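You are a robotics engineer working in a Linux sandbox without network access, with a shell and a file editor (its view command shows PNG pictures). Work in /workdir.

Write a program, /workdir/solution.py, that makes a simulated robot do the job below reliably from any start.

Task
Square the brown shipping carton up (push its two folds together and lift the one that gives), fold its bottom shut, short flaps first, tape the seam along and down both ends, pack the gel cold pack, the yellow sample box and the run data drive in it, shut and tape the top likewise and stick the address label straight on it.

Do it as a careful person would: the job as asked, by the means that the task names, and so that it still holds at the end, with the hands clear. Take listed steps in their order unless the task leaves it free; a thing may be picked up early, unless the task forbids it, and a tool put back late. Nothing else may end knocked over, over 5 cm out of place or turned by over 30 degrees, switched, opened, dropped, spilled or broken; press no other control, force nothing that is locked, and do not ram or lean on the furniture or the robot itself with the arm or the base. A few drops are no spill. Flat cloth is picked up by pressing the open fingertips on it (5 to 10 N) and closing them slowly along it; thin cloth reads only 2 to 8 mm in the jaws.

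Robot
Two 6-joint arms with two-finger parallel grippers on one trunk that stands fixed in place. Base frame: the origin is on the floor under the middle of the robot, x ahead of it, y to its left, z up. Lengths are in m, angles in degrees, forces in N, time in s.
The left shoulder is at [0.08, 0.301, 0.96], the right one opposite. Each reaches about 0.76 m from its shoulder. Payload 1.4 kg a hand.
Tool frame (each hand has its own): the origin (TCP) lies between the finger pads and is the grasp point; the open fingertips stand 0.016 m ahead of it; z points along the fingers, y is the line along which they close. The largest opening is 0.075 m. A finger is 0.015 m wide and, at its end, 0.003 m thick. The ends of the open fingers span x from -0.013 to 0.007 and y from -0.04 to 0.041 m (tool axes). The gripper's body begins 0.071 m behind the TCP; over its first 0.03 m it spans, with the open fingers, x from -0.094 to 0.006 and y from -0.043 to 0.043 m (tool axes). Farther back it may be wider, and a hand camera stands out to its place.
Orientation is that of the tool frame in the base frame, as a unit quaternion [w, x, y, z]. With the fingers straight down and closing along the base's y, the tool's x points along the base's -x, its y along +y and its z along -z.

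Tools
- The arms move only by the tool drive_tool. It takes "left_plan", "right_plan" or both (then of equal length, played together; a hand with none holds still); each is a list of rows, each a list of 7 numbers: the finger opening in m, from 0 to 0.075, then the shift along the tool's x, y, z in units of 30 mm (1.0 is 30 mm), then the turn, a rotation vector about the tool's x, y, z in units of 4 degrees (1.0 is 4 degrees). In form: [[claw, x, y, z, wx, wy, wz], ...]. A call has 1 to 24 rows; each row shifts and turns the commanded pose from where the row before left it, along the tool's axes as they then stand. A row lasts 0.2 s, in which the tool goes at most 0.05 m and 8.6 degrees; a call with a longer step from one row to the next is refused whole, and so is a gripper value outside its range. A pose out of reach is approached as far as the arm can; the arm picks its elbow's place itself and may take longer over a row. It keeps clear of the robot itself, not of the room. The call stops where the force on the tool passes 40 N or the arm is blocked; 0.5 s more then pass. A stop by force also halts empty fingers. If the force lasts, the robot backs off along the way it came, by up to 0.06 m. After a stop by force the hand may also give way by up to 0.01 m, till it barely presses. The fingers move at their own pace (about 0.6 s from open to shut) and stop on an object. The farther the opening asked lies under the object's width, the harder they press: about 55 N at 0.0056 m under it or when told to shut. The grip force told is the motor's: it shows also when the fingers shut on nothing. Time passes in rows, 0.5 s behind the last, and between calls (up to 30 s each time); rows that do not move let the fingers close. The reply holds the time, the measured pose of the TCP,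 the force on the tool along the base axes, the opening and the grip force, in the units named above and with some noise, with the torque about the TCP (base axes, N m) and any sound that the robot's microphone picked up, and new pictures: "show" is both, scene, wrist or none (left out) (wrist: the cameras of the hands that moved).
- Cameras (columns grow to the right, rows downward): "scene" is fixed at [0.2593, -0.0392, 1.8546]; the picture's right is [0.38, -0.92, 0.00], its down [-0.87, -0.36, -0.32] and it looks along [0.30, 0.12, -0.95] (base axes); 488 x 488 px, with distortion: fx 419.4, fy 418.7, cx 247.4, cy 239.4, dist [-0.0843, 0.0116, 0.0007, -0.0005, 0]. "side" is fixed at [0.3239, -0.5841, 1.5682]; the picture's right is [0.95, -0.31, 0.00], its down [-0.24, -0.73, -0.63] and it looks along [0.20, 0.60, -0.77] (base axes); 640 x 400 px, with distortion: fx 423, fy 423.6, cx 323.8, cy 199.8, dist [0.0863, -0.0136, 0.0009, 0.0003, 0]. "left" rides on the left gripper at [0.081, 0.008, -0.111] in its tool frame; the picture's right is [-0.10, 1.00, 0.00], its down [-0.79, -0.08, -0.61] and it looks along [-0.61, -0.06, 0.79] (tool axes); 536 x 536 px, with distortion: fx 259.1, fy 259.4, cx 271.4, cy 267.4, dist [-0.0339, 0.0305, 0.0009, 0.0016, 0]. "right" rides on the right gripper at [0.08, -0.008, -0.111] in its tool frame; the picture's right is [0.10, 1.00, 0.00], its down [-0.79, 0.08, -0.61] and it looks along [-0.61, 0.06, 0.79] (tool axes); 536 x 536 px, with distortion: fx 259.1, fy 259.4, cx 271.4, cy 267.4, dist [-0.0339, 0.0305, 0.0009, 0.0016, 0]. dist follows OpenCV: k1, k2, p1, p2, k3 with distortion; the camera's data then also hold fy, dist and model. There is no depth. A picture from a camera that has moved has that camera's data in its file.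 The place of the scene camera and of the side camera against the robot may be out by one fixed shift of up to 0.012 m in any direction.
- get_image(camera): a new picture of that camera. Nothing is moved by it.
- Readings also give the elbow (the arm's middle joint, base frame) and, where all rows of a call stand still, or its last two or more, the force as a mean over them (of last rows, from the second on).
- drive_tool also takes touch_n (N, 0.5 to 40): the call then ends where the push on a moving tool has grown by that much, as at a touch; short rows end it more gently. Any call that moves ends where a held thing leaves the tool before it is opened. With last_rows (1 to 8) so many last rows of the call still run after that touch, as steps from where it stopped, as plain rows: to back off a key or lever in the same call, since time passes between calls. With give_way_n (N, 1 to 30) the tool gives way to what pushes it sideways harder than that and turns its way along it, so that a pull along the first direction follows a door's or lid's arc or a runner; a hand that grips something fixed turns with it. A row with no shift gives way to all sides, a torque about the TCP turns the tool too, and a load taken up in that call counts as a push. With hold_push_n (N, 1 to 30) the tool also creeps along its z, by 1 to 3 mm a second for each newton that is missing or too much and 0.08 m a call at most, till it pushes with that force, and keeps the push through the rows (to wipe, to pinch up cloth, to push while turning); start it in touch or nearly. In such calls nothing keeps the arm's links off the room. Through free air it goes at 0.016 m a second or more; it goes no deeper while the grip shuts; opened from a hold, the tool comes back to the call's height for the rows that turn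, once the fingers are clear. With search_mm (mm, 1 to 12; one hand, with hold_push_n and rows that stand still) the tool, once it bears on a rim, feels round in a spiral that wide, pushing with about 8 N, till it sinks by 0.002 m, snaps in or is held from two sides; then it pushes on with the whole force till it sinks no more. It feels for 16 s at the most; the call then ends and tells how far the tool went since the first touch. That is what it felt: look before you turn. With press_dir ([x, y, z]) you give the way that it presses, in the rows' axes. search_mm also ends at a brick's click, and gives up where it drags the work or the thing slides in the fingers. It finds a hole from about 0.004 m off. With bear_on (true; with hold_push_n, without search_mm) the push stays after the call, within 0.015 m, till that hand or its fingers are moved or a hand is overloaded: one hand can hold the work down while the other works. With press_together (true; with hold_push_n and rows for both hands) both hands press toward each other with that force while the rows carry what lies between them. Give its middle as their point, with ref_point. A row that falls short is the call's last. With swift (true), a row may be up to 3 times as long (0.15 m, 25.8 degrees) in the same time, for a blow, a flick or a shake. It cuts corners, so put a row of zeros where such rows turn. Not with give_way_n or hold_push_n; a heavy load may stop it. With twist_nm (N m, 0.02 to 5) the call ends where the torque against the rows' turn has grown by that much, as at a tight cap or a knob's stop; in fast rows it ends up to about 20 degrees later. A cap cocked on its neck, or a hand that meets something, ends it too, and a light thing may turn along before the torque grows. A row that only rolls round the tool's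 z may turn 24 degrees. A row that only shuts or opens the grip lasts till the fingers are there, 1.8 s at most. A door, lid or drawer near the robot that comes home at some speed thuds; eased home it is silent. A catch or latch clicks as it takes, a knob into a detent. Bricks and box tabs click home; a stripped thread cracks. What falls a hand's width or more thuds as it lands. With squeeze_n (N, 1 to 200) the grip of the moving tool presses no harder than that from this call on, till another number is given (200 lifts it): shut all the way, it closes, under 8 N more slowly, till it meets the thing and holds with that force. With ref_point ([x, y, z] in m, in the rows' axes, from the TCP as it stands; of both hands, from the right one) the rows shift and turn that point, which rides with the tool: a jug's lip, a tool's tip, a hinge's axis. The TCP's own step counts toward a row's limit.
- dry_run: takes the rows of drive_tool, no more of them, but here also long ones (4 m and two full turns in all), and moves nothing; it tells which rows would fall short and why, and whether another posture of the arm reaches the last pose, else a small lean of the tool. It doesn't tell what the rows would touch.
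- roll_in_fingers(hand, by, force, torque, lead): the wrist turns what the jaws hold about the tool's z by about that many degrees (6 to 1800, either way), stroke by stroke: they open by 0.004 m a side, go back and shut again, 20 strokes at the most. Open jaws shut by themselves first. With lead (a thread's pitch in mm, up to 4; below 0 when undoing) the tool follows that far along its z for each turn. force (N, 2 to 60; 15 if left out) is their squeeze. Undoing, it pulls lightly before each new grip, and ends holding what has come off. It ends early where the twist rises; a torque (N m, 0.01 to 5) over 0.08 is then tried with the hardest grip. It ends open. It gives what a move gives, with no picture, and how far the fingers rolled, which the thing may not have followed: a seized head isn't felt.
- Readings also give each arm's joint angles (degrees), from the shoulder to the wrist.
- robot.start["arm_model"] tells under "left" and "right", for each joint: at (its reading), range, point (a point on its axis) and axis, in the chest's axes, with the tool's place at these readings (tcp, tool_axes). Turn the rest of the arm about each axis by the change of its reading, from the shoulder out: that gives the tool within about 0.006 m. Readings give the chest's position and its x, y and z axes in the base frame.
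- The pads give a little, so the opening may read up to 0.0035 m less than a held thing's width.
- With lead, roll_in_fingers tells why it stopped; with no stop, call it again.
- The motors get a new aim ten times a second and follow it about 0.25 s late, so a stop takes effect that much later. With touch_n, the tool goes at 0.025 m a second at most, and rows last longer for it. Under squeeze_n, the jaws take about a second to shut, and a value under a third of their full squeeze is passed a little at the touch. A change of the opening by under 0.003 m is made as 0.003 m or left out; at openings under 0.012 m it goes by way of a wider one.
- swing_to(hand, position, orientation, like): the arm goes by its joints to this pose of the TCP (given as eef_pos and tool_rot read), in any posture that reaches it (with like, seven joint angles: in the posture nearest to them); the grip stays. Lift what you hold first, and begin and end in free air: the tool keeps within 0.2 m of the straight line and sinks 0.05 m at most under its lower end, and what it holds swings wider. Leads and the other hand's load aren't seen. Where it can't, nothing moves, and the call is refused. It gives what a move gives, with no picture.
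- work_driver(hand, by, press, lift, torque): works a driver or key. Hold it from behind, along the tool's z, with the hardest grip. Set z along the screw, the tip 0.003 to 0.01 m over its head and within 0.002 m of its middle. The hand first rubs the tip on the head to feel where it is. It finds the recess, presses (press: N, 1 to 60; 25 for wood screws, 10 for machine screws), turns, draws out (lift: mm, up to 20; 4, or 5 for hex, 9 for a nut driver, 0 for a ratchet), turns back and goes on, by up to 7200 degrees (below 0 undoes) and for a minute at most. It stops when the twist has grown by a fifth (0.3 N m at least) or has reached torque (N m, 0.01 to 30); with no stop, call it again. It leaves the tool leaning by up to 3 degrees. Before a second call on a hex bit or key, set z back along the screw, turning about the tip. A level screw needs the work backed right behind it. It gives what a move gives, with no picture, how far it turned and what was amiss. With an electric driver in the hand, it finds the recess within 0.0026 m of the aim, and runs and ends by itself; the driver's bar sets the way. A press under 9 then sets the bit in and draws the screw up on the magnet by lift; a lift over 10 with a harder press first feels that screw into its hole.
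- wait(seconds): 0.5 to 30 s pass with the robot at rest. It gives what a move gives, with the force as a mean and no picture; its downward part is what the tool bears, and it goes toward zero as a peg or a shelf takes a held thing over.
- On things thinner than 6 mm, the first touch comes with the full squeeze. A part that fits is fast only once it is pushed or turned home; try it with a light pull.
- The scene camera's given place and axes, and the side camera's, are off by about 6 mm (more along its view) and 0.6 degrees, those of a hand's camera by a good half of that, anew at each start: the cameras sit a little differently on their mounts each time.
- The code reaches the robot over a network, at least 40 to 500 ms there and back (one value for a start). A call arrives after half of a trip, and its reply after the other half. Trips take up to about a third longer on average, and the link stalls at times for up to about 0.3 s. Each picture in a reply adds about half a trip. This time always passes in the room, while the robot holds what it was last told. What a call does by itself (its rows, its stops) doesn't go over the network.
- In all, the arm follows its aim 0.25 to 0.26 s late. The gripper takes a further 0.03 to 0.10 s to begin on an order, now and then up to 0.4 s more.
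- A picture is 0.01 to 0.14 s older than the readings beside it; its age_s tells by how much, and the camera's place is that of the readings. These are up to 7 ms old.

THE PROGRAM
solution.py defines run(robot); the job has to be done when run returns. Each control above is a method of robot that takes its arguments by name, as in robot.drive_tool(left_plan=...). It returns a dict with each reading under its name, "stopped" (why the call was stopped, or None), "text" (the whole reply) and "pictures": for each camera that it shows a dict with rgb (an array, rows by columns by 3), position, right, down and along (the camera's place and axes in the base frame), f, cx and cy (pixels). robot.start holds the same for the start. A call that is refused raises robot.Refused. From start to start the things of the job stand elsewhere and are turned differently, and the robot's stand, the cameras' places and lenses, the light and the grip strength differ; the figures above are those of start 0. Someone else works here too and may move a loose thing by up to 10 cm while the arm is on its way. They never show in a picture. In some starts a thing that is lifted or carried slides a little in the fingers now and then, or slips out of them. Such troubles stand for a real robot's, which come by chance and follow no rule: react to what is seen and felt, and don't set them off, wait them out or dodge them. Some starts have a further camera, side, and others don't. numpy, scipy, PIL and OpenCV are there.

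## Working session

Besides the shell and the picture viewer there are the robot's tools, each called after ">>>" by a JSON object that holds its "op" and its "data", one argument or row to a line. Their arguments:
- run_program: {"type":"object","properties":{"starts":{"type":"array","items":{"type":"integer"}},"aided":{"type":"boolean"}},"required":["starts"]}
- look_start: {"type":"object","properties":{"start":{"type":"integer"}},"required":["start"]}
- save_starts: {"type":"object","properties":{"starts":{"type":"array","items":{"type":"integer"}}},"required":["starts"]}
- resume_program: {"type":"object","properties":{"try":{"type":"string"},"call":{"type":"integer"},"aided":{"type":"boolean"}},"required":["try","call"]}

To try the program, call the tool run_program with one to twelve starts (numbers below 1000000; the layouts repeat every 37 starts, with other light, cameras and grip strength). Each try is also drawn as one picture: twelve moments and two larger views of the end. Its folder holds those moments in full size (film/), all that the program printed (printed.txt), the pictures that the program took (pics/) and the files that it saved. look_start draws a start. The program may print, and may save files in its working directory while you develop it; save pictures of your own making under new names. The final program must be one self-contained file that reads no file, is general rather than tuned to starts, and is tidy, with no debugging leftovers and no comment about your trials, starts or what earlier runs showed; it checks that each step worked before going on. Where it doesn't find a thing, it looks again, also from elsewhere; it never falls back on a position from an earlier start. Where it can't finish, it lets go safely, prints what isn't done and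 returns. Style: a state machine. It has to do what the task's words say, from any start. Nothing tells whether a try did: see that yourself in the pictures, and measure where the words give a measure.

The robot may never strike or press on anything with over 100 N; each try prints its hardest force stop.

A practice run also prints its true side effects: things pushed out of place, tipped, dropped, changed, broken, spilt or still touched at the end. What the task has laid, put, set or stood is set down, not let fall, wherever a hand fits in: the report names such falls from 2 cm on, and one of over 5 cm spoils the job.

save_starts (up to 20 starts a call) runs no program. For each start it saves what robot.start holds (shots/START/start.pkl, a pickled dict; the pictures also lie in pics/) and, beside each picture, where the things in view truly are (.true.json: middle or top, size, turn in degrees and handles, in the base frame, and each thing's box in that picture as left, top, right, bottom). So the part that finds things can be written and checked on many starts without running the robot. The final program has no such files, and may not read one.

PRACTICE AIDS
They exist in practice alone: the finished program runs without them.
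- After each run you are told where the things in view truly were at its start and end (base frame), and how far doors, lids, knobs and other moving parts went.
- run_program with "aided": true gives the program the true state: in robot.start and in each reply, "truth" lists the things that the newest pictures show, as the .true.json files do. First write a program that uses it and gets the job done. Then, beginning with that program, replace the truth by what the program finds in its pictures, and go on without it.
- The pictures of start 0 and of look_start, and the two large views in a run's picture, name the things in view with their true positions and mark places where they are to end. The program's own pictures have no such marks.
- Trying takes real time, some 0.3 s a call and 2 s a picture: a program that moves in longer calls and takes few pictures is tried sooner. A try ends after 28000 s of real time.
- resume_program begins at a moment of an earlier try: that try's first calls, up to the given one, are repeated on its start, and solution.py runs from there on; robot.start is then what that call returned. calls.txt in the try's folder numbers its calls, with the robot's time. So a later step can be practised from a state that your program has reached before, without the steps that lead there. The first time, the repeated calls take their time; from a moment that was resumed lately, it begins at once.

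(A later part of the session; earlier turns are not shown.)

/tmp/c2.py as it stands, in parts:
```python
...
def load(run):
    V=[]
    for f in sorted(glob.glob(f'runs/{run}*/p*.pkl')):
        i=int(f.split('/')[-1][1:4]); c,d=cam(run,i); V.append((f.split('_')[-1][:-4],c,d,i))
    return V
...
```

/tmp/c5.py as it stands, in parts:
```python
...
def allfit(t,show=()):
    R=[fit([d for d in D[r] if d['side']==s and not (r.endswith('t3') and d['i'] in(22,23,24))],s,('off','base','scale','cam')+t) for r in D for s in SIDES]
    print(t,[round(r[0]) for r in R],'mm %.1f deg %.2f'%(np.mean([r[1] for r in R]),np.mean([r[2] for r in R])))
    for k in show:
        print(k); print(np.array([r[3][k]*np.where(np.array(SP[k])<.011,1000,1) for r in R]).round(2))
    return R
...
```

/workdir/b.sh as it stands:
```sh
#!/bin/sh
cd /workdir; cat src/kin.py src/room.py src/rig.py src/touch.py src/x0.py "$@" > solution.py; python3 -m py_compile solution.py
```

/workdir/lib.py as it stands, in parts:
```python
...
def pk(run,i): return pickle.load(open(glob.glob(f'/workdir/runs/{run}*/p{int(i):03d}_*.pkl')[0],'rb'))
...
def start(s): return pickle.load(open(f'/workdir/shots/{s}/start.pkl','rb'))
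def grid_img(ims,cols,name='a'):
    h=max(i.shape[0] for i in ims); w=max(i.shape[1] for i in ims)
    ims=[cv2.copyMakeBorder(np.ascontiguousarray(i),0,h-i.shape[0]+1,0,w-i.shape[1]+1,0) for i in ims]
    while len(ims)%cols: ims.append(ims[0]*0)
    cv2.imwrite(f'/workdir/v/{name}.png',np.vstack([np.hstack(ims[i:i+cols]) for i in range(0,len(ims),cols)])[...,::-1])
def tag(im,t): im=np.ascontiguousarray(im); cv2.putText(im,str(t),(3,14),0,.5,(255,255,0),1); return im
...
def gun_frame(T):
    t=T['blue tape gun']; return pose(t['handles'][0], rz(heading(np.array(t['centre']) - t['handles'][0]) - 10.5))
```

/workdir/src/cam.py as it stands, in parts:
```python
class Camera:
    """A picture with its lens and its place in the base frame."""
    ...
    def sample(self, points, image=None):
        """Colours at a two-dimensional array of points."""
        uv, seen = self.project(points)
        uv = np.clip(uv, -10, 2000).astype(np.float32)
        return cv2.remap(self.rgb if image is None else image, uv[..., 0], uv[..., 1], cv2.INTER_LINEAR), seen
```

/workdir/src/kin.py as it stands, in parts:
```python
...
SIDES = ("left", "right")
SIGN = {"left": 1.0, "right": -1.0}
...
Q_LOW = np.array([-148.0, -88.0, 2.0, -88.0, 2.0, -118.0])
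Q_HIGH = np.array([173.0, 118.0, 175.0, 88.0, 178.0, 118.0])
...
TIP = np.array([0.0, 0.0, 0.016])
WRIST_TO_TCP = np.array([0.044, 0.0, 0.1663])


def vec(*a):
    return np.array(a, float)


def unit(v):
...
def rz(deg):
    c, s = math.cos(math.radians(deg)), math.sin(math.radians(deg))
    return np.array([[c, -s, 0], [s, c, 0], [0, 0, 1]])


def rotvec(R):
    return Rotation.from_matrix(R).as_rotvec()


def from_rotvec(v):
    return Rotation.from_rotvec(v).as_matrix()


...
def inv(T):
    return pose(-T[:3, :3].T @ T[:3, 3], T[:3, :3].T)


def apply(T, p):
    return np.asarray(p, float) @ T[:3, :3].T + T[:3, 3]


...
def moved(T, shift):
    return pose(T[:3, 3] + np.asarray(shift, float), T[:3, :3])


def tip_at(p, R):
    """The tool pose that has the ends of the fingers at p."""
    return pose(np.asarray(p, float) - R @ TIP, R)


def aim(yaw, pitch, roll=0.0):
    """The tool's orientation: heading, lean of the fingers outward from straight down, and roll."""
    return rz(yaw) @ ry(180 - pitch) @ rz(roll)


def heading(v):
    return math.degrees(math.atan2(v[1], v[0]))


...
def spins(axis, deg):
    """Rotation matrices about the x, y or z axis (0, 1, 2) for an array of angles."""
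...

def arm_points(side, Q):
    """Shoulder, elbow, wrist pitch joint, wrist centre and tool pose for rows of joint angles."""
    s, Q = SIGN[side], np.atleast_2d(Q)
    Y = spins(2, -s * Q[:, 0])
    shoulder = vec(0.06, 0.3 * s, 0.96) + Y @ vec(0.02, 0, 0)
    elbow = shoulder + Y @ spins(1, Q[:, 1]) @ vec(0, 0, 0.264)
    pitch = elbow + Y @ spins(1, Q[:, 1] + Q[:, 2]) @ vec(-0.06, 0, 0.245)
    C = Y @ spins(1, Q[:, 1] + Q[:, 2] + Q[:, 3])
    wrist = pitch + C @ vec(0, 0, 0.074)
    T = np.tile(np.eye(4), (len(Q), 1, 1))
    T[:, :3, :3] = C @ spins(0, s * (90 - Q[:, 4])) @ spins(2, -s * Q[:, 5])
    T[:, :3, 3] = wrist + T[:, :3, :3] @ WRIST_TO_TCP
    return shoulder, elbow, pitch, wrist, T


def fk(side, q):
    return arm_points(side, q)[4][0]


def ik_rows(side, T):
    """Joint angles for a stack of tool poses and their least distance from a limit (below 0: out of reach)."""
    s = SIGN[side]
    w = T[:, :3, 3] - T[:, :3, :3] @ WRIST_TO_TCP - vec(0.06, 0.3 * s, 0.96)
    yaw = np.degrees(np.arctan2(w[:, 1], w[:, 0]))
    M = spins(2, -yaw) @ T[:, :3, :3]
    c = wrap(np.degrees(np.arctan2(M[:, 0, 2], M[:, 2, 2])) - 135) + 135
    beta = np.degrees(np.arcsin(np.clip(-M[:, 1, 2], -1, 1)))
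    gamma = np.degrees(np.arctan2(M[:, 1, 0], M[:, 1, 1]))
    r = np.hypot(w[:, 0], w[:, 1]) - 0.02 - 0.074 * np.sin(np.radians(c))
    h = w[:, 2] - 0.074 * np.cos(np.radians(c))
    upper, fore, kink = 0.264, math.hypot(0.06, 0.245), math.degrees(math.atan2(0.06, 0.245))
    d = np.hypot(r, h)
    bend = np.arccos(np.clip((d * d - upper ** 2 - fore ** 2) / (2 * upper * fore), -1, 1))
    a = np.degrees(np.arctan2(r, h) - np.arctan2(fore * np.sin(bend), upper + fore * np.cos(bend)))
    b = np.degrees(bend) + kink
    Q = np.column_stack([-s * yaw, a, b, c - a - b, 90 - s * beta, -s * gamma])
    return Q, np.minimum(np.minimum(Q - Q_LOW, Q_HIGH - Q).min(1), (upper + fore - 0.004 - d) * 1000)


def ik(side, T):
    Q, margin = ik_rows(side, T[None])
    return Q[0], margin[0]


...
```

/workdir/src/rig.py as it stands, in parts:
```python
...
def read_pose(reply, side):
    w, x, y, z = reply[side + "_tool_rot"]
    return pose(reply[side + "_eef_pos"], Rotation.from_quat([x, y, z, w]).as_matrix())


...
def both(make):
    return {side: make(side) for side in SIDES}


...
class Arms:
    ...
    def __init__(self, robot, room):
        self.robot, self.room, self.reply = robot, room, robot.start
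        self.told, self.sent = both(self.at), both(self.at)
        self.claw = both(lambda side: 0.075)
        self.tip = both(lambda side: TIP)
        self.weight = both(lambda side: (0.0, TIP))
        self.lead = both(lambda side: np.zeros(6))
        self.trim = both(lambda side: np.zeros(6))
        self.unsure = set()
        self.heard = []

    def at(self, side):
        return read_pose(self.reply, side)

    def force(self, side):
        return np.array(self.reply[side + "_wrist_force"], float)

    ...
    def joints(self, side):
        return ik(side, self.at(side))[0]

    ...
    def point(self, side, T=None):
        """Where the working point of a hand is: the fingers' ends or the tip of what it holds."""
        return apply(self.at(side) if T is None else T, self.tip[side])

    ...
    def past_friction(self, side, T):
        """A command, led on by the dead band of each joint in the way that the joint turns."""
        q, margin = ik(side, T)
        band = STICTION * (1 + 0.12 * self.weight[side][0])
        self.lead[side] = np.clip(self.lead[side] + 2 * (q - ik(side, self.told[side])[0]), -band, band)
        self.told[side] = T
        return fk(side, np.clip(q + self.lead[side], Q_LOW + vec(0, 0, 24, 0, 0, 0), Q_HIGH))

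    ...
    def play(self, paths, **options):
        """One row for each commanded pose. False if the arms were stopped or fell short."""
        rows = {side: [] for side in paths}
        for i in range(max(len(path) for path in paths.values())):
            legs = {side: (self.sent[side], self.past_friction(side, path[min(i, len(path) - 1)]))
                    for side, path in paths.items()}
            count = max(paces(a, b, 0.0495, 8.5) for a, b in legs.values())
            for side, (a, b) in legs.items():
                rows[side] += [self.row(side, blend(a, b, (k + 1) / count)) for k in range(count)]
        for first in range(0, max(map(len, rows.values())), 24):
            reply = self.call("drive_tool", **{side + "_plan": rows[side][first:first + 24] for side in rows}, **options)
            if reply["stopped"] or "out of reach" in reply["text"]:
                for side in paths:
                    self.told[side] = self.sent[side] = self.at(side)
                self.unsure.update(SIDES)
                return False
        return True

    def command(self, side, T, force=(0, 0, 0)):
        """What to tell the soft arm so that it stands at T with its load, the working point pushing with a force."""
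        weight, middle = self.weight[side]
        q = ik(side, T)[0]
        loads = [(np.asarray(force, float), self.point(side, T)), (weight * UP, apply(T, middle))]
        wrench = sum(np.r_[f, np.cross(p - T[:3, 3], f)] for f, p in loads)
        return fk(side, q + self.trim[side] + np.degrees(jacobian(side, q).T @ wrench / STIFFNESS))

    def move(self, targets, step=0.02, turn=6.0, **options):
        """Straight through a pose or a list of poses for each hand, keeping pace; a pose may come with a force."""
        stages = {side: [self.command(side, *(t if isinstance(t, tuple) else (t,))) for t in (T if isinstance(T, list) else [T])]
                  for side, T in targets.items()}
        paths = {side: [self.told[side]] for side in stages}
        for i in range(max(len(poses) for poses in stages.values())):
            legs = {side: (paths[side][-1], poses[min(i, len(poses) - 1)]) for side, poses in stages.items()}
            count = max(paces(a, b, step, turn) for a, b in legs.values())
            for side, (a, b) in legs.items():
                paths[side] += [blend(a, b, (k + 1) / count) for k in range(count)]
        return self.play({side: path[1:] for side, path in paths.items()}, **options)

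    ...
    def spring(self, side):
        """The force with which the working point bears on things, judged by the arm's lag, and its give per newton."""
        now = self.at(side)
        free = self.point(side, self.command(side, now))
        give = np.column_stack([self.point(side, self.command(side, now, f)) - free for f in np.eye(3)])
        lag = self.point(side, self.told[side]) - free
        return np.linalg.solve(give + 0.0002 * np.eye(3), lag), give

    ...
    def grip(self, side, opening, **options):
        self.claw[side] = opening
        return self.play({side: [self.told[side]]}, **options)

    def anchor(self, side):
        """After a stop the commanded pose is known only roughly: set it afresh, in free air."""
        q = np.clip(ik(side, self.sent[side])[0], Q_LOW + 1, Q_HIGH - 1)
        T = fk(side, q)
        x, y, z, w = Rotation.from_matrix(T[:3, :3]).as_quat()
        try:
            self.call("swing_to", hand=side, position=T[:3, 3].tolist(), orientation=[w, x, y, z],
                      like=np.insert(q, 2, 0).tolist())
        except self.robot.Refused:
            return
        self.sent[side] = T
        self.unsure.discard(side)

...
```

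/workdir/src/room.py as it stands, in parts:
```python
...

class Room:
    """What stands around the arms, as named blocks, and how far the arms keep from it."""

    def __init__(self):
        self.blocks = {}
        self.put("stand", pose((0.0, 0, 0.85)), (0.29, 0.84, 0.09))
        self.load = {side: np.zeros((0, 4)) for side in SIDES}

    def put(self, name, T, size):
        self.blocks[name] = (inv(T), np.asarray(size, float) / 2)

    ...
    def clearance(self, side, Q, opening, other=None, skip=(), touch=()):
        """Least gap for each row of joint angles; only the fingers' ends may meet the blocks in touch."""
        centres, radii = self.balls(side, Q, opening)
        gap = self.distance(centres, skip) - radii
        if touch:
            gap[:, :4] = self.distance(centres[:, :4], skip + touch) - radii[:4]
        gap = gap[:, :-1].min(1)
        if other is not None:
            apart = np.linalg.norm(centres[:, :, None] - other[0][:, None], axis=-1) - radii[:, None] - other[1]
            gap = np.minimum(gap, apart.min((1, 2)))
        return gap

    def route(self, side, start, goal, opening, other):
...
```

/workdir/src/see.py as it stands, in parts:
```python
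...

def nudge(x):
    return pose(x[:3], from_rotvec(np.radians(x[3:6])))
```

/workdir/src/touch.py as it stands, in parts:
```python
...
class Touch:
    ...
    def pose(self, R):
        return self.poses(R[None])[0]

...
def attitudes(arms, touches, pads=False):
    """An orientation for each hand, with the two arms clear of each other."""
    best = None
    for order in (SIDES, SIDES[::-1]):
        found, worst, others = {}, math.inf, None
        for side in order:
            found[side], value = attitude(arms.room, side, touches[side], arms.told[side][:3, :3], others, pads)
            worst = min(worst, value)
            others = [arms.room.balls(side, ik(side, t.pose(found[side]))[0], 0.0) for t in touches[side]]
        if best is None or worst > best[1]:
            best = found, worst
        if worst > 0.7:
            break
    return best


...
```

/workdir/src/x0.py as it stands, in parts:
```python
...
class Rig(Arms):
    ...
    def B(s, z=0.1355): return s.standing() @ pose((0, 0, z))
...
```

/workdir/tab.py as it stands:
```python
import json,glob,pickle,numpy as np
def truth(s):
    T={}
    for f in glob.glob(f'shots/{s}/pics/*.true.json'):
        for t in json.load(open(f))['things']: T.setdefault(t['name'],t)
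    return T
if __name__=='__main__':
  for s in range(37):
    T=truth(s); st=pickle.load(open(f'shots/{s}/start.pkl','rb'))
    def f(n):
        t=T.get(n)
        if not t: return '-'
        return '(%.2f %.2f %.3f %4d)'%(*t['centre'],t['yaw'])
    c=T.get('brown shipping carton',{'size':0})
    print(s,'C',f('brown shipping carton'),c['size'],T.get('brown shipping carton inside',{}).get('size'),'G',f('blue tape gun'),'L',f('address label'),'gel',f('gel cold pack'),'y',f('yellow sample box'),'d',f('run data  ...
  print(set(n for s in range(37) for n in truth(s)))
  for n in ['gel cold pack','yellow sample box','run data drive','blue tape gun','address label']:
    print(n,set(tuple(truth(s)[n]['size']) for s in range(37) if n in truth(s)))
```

View /workdir/v/a.png

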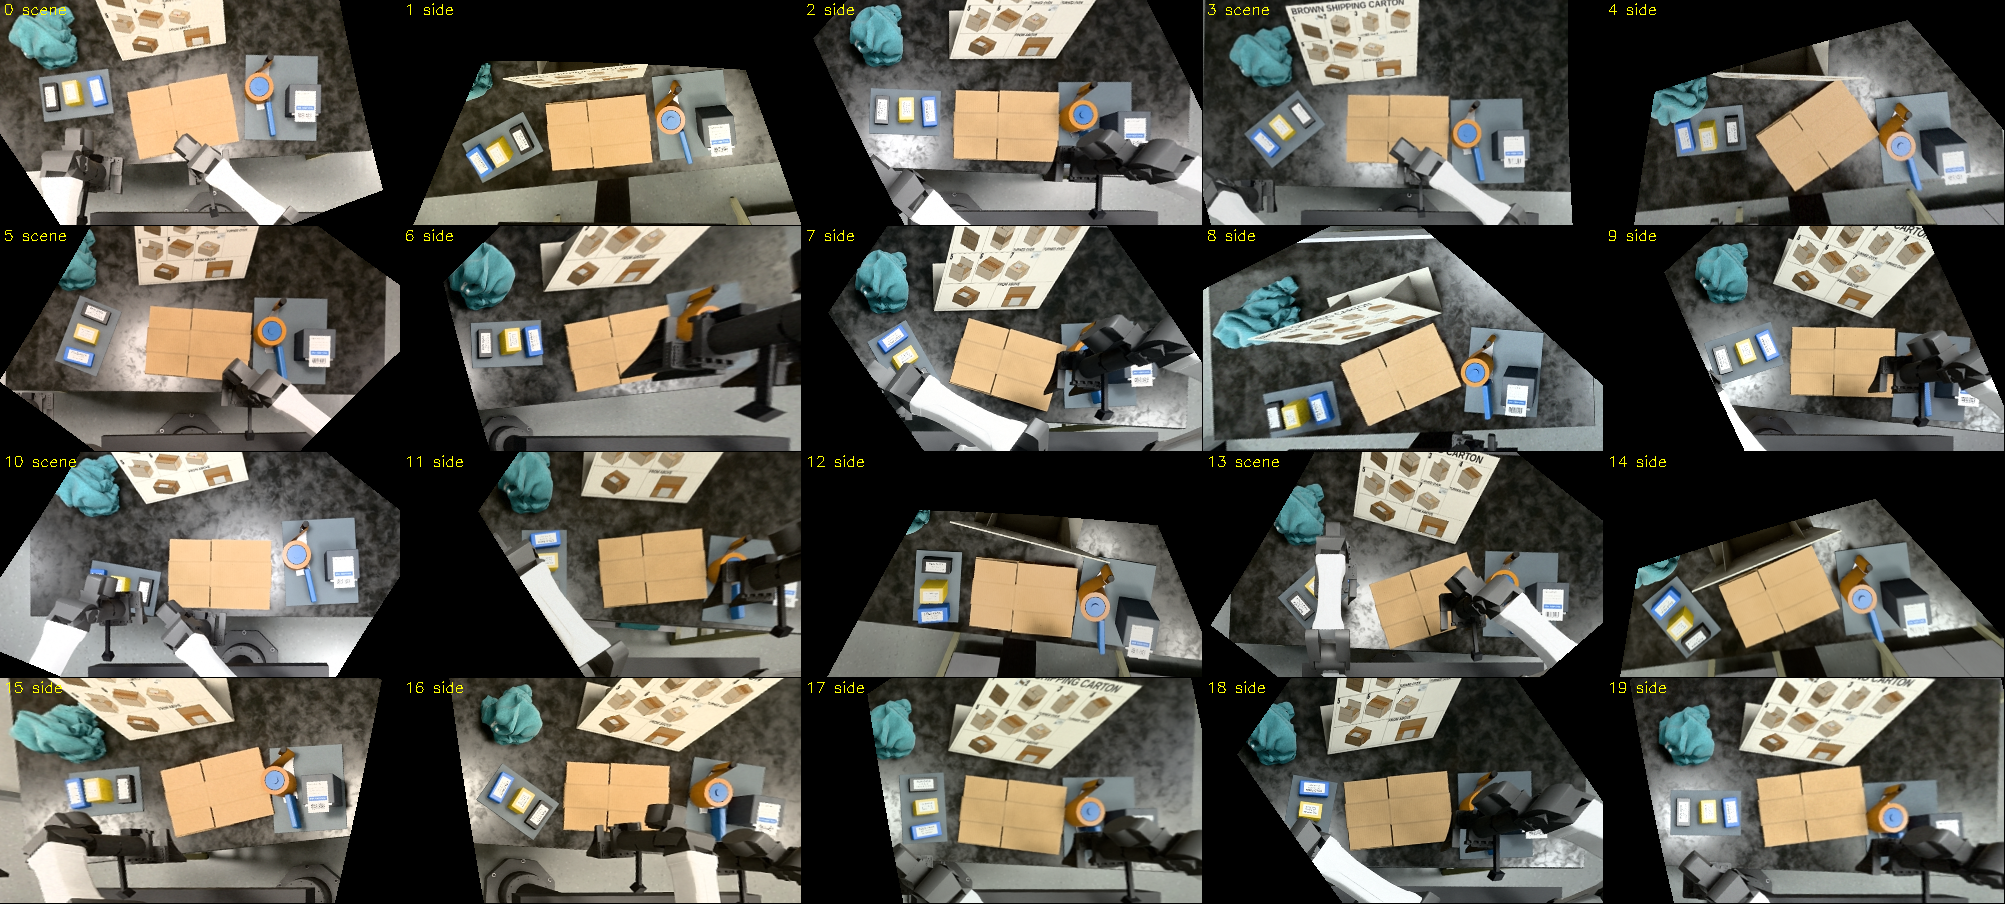

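View /workdir/v/b.png

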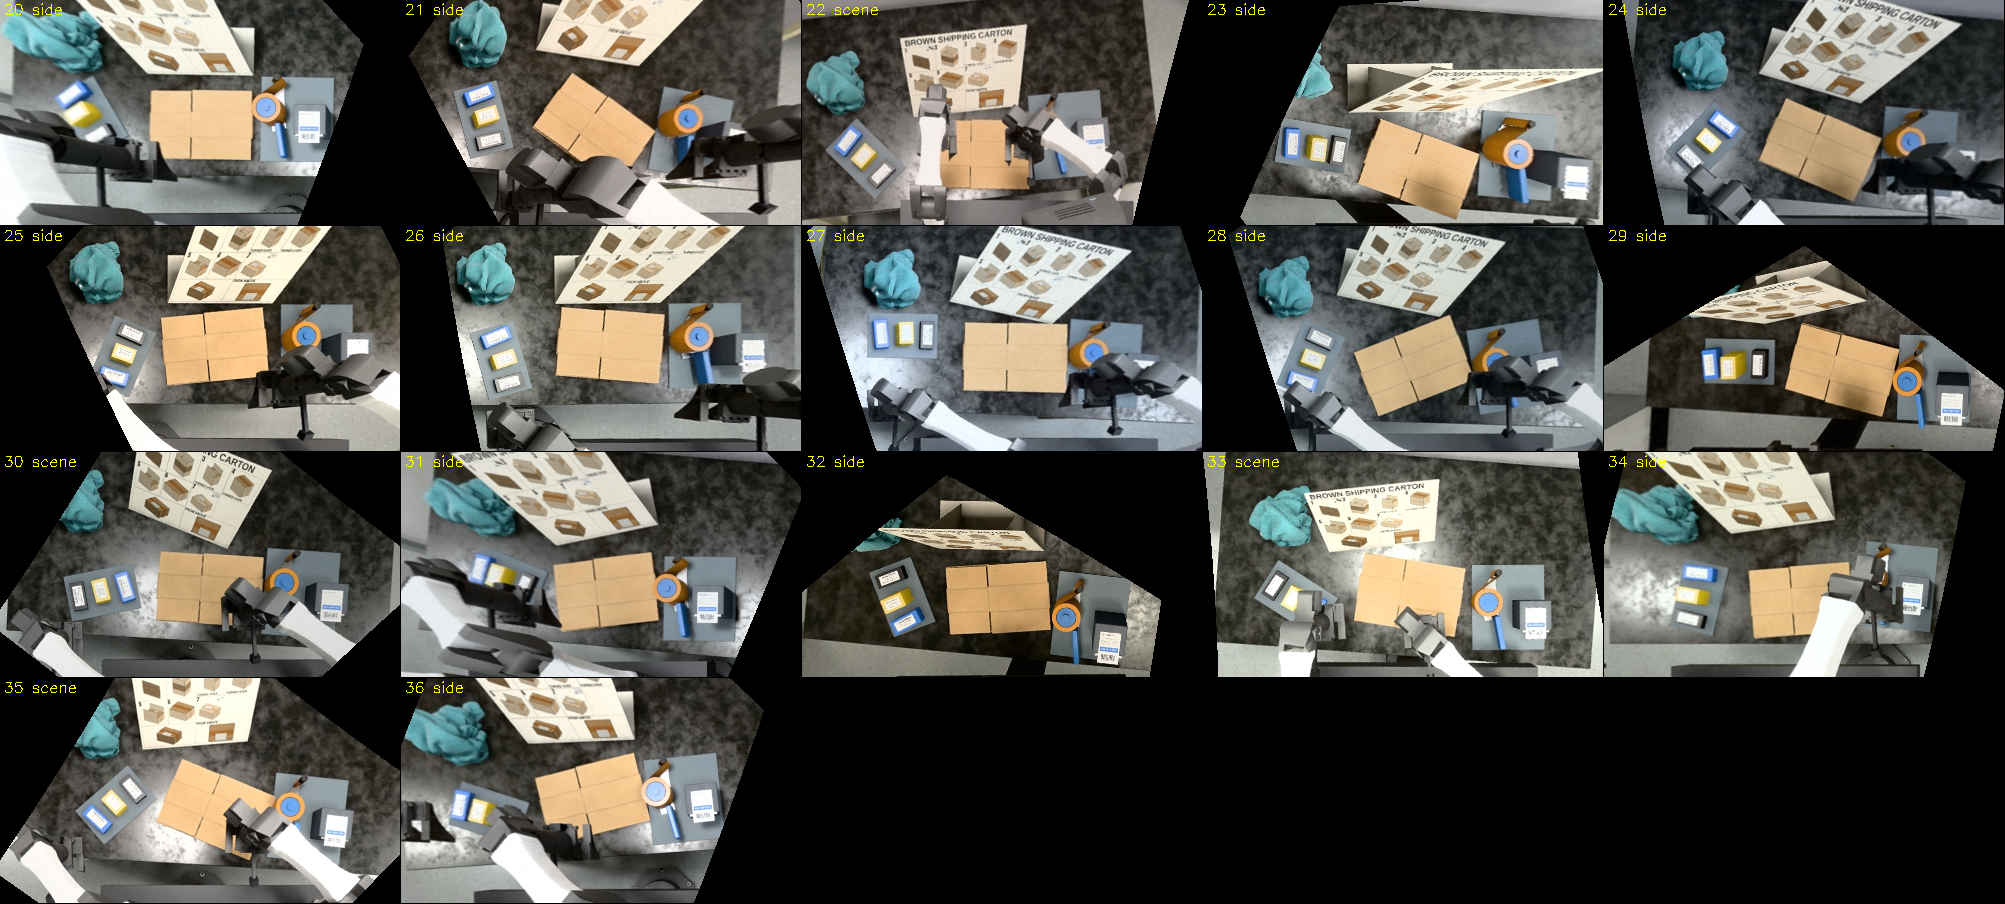

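```bash
cd /workdir && python - <<'EOF'
import re
s=open('src/kin.py').read()
s=s.replace('''WRIST_TO_TCP = np.array([0.044, 0.0, 0.1663])
''','''WRIST_TO_TCP = np.array([0.044, 0.0, 0.1663])
TABLE = 0.74

# How far each arm's base (shift, turn) and joint zeros lie from what its readings assume; measured at the start.
FAULTS = {side: np.zeros(12) for side in SIDES}
AS_READ = np.zeros(12)
''')
s=s.replace('''def tip_at(p, R):''','''def nudge(x):
    return pose(x[:3], from_rotvec(np.radians(x[3:6])))


def tip_at(p, R):''')
s=s.replace('''def arm_points(side, Q):
    """Shoulder, elbow, wrist pitch joint, wrist centre and tool pose for rows of joint angles."""
    s, Q = SIGN[side], np.atleast_2d(Q)
    Y = spins(2, -s * Q[:, 0])
    shoulder = vec(0.06, 0.3 * s, 0.96) + Y @ vec(0.02, 0, 0)
''','''def footing(side, faults):
    faults = FAULTS[side] if faults is None else faults
    return SIGN[side], moved(nudge(faults), (0.06, 0.3 * SIGN[side], 0.96)), faults[6:]


def arm_points(side, Q, faults=None):
    """Shoulder, elbow, wrist pitch joint, wrist centre and tool pose for rows of joint angles."""
    s, base, zero = footing(side, faults)
    Q = np.atleast_2d(Q) + zero
    Y = base[:3, :3] @ spins(2, -s * Q[:, 0])
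    shoulder = base[:3, 3] + Y @ vec(0.02, 0, 0)
''')
s=s.replace('''def fk(side, q):
    return arm_points(side, q)[4][0]''','''def fk(side, q, faults=None):
    return arm_points(side, q, faults)[4][0]''')
s=s.replace('def ik_rows(side, T):','def ik_rows(side, T, faults=None):')
s=s.replace('''    s = SIGN[side]
    w = T[:, :3, 3] - T[:, :3, :3] @ WRIST_TO_TCP - vec(0.06, 0.3 * s, 0.96)
''','''    s, base, zero = footing(side, faults)
    T = inv(base) @ T
    w = T[:, :3, 3] - T[:, :3, :3] @ WRIST_TO_TCP
''')
s=s.replace("90 - s * beta, -s * gamma])","90 - s * beta, -s * gamma]) - zero")
s=s.replace('''def ik(side, T):
    Q, margin = ik_rows(side, T[None])''','''def ik(side, T, faults=None):
    Q, margin = ik_rows(side, T[None], faults)''')
open('src/kin.py','w').write(s)

s=open('src/see.py').read()
s=s[:s.index('\n\ndef nudge')]
open('src/see.py','w').write(s)

s=open('src/rig.py').read()
s=s.replace("self.told, self.sent = both(self.at), both(self.at)","self.told, self.sent = both(self.joints), both(lambda side: read_pose(self.reply, side))")
s=s.replace('''        return read_pose(self.reply, side)

    def force''','''        return fk(side, self.joints(side))

    def force''')
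s=s.replace("return ik(side, self.at(side))[0]","return ik(side, read_pose(self.reply, side), AS_READ)[0]")
s=s.replace('''        q, margin = ik(side, T)
        band''','''        q = ik(side, T)[0]
        band''')
s=s.replace("2 * (q - ik(side, self.told[side])[0])","2 * (q - self.told[side])").replace("self.told[side] = T\n","self.told[side] = q\n")
s=s.replace("vec(0, 0, 24, 0, 0, 0), Q_HIGH))","vec(0, 0, 24, 0, 0, 0), Q_HIGH), AS_READ)")
s=s.replace("self.told[side] = self.sent[side] = self.at(side)","self.told[side], self.sent[side] = self.joints(side), read_pose(reply, side)")
s=s.replace("paths = {side: [self.told[side]] for side in stages}","paths = {side: [self.aimed(side)] for side in stages}")
s=s.replace("self.point(side, self.told[side])","self.point(side, self.aimed(side))").replace("{side: [self.told[side]]}","{side: [self.aimed(side)]}")
s=s.replace('''    def force(self, side):''','''    def aimed(self, side):
        return fk(side, self.told[side])

    def force(self, side):''')
s=s.replace('''ik(side, self.sent[side])[0], Q_LOW + 1, Q_HIGH - 1)
        T = fk(side, q)''','''ik(side, self.sent[side], AS_READ)[0], Q_LOW + 1, Q_HIGH - 1)
        T = fk(side, q, AS_READ)''')
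open('src/rig.py','w').write(s)
s=open('src/touch.py').read().replace("arms.told[side][:3, :3]","arms.at(side)[:3, :3]"); open('src/touch.py','w').write(s)
s=open('src/room.py').read()
s=s.replace('''(0.29, 0.84, 0.09))
''','''(0.29, 0.84, 0.09))
        self.put("pole", pose((-0.07, 0, 1.4)), (0.07, 0.07, 1.0))
''')
s=s.replace('''        gap = gap[:, :-1].min(1)
        if other is not None:
            apart = np.linalg.norm(centres[:, :, None] - other[0][:, None], axis=-1) - radii[:, None] - other[1]
            gap = np.minimum(gap, apart.min((1, 2)))
        return gap
''','''        gap = np.minimum(gap[:, :-1].min(1), apart((centres[:, :-10], radii[:-10]), (centres[:, -3:], radii[-3:])))
        return gap if other is None else np.minimum(gap, apart((centres, radii), other))
''')
s=s.replace('''class Room:''','''def apart(some, others):
    """Least gap between two sets of balls, for each row of their centres."""
    (a, a_radii), (b, b_radii) = some, others
    squares = (a * a).sum(2)[:, :, None] + (b * b).sum(2)[:, None] - 2 * a @ b.transpose(0, 2, 1)
    return (np.sqrt(np.abs(squares)) - a_radii[:, None] - b_radii).min((1, 2))


class Room:''')
open('src/room.py','w').write(s)
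EOF
grep -n "told" src/rig.py; cat > /tmp/c8.py <<'EOF'
__name__='x'; exec(open('/tmp/c5.py').read())
R=allfit(('shift','tilt')); k=0; out={}
for r in D:
  for s in SIDES:
    x=R[k][3]; k+=1; c=vec(.06,.3*SIGN[s],.96); B=nudge(x['shift'])@pose(c)@nudge(x['tilt']); f=np.r_[B[:3,3]-c,np.degrees(rotvec(B[:3,:3])),x['off']]
    o=[]
    for p,R_ in (((.3,0,.76),aim(0,0)),((.5,0,.76),aim(0,0)),((.42,-.25,.76),aim(0,0)),((.42,.25,.76),aim(0,0)),((.4,0,.95),aim(0,0)),((.5,0,.9),aim(0,60))):
        T=pose(vec(*p)+(0,.3*SIGN[s],0),R_); o.append(((fk(s,ik(s,T)[0],f)-T)[:3,3]*1000).round().astype(int))
    print(r,s,*o,f)
for s in range(37):
    T=truth(s)
    if all(n in T for n in('packing tool board','address label','blue tape gun')):
        b=T['packing tool board']; L=T['address label']; G=gun_frame(T); print(s,b['centre'][:2],b['yaw'],b['size'][:2],'L',np.array(L['centre'][:2])-b['centre'][:2],L['yaw']+90,'G',G[:2,3]-b['centre'][:2],round(heading(G[:,0])), (np.array(T['label feeder']['centre'])-L['centre'],T['label feeder']['size']) if 'label feeder' in T and s<12 else '')
EOF
python /tmp/c8.py
```

```text
31:        self.told, self.sent = both(self.joints), both(lambda side: read_pose(self.reply, side))
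44:        return fk(side, self.told[side])
78:        self.lead[side] = np.clip(self.lead[side] + 2 * (q - self.told[side]), -band, band)
79:        self.told[side] = q
99:                    self.told[side], self.sent[side] = self.joints(side), read_pose(reply, side)
('shift', 'tilt') [51, 45, 59, 45, 74, 34] mm 2.0 deg 0.36
048_start3 left [-1  2  2] [1 0 3] [ 1 10  1] [ 5 -8  2] [0 1 2] [  3   0 -11] [ 0.015  0.003 -0.002  0.177 -0.73  -0.052  0.471  0.134  0.699  2.888  0.437  1.06 ]
048_start3 right [ 0 -1  1] [ 0 -1  1] [-1 -4  2] [-1  2 -2] [1 0 1] [-4  0 10] [-0.009 -0.001  0.003 -0.445 -0.738  0.01   0.091  0.718  0.257 -2.521  0.285  1.994]
048_start9 left [1 1 2] [1 1 3] [-1  1  0] [2 2 4] [ 0 -1  2] [0 0 4] [-0.002  0.002  0.     0.521 -0.594  0.011 -0.098  0.406 -0.251 -0.146 -1.336 -0.157]
048_start9 right [ 1 -2  1] [ 1 -2  1] [ 0 -9  1] [-2  5  1] [ 1 -2  1] [-4 -2 13] [-0.012 -0.005  0.003 -0.065  0.018 -0.003 -0.028 -0.09   0.028 -3.114 -0.776  1.511]
048_start28 left [-1  0  0] [0 0 1] [ 1  0 -2] [-1 -1  0] [-1 -1  0] [-3 -1  5] [-0.005 -0.    -0.     0.111 -1.477 -0.007  0.066  1.17   0.227 -1.167  0.541  1.943]
048_start28 right [ 1 -3  1] [ 2 -2  3] [ 1 -6  3] [0 2 0] [ 1 -2  1] [-5 -1 14] [-0.011 -0.001  0.002 -0.257 -1.379  0.033  0.302  0.792  0.548 -3.379  0.854 -0.527]
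8 [0.421, -0.365] -95.0 [0.29, 0.34] L [-0.061 -0.071] -5.0 G [-0.095  0.054] 5 (array([ 0.026, -0.002, -0.039]), [0.12, 0.118, 0.075])
22 [0.448, -0.22] -85.0 [0.29, 0.34] L [-0.048 -0.08 ] 5.0 G [-0.104  0.036] 16 
34 [0.469, -0.336] -96.0 [0.29, 0.34] L [-0.062 -0.069] -6.0 G [-0.095  0.055] 5 
```

```bash
cd /workdir && cat > /tmp/c9.py <<'EOF'
exec(open('/workdir/lib.py').read())
ims=[]
def best(name,frame,half,n,res=.0007):
    C=[]
    for s in range(37):
        T=truth(s)
        if name not in T: continue
        F=frame(T)
        for cn in('side','scene'):
            p=start(s)['pictures'][cn]; d=F[:3,3]-p['position']; 
            if any(t['name']==name for t in json.load(open(f'shots/{s}/pics/000_{cn}.true.json'))['things']): C.append((p['f']*(-d[2])/(d@d),s,cn,F))
    for v,s,cn,F in sorted(C,key=lambda c:-c[0])[:n]:
        X,Y=np.meshgrid(np.arange(half,-half,-res),np.arange(half,-half,-res),indexing='ij'); im,ok=Camera(start(s)['pictures'][cn]).sample(apply(F,np.stack([X,Y,X*0],-1))); im=np.ascontiguousarray(im)
        for a in np.arange(-.2,.2,.02):
            for b in np.arange(-.2,.2,.02): cv2.circle(im,(int((half+a)/res),int((half+b)/res)),1+(abs(a)+abs(b)<.001),(255,0,0),-1)
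        ims.append(tag(im,s))
top=lambda n,t=0:(lambda T:pose(vec(*T[n]['centre'][:2],T[n]['foot_top_z'][1]),rz(T[n]['yaw']+t)))
for n in('gel cold pack','yellow sample box','run data drive'): best(n,top(n),.09,2,.0006)
best('address label',top('address label',90),.12,3,.0008)
best('blue tape gun',lambda T:gun_frame(T)@pose((.1,0,.02)),.18,3,.0012)
grid_img(ims,6)
EOF
python /tmp/c9.py; python - <<'EOF'
exec(open('/workdir/lib.py').read())
for r in('048_start3','048_start9','048_start28'):
    T=pk(r,46)['T']; print({k:(v.get('centre'),v.get('size'),v.get('yaw')) for k,v in T.items() if 'flap' not in k and 'wall' not in k and k not in truth(8)})
EOF
```

```text
{'inside': (None, [0.228, 0.158], -91.0), 'carton leaflet': ([0.781, 0.226, 0.873], [0.42, 0.193, 0.265], -84.0)}
{'inside': (None, [0.228, 0.158], -91.0), 'carton leaflet': ([0.784, -0.053, 0.873], [0.42, 0.193, 0.265], -109.0)}
{'inside': (None, [0.228, 0.158], -69.0), 'carton leaflet': ([0.765, 0.092, 0.873], [0.42, 0.193, 0.265], -102.0)}
```

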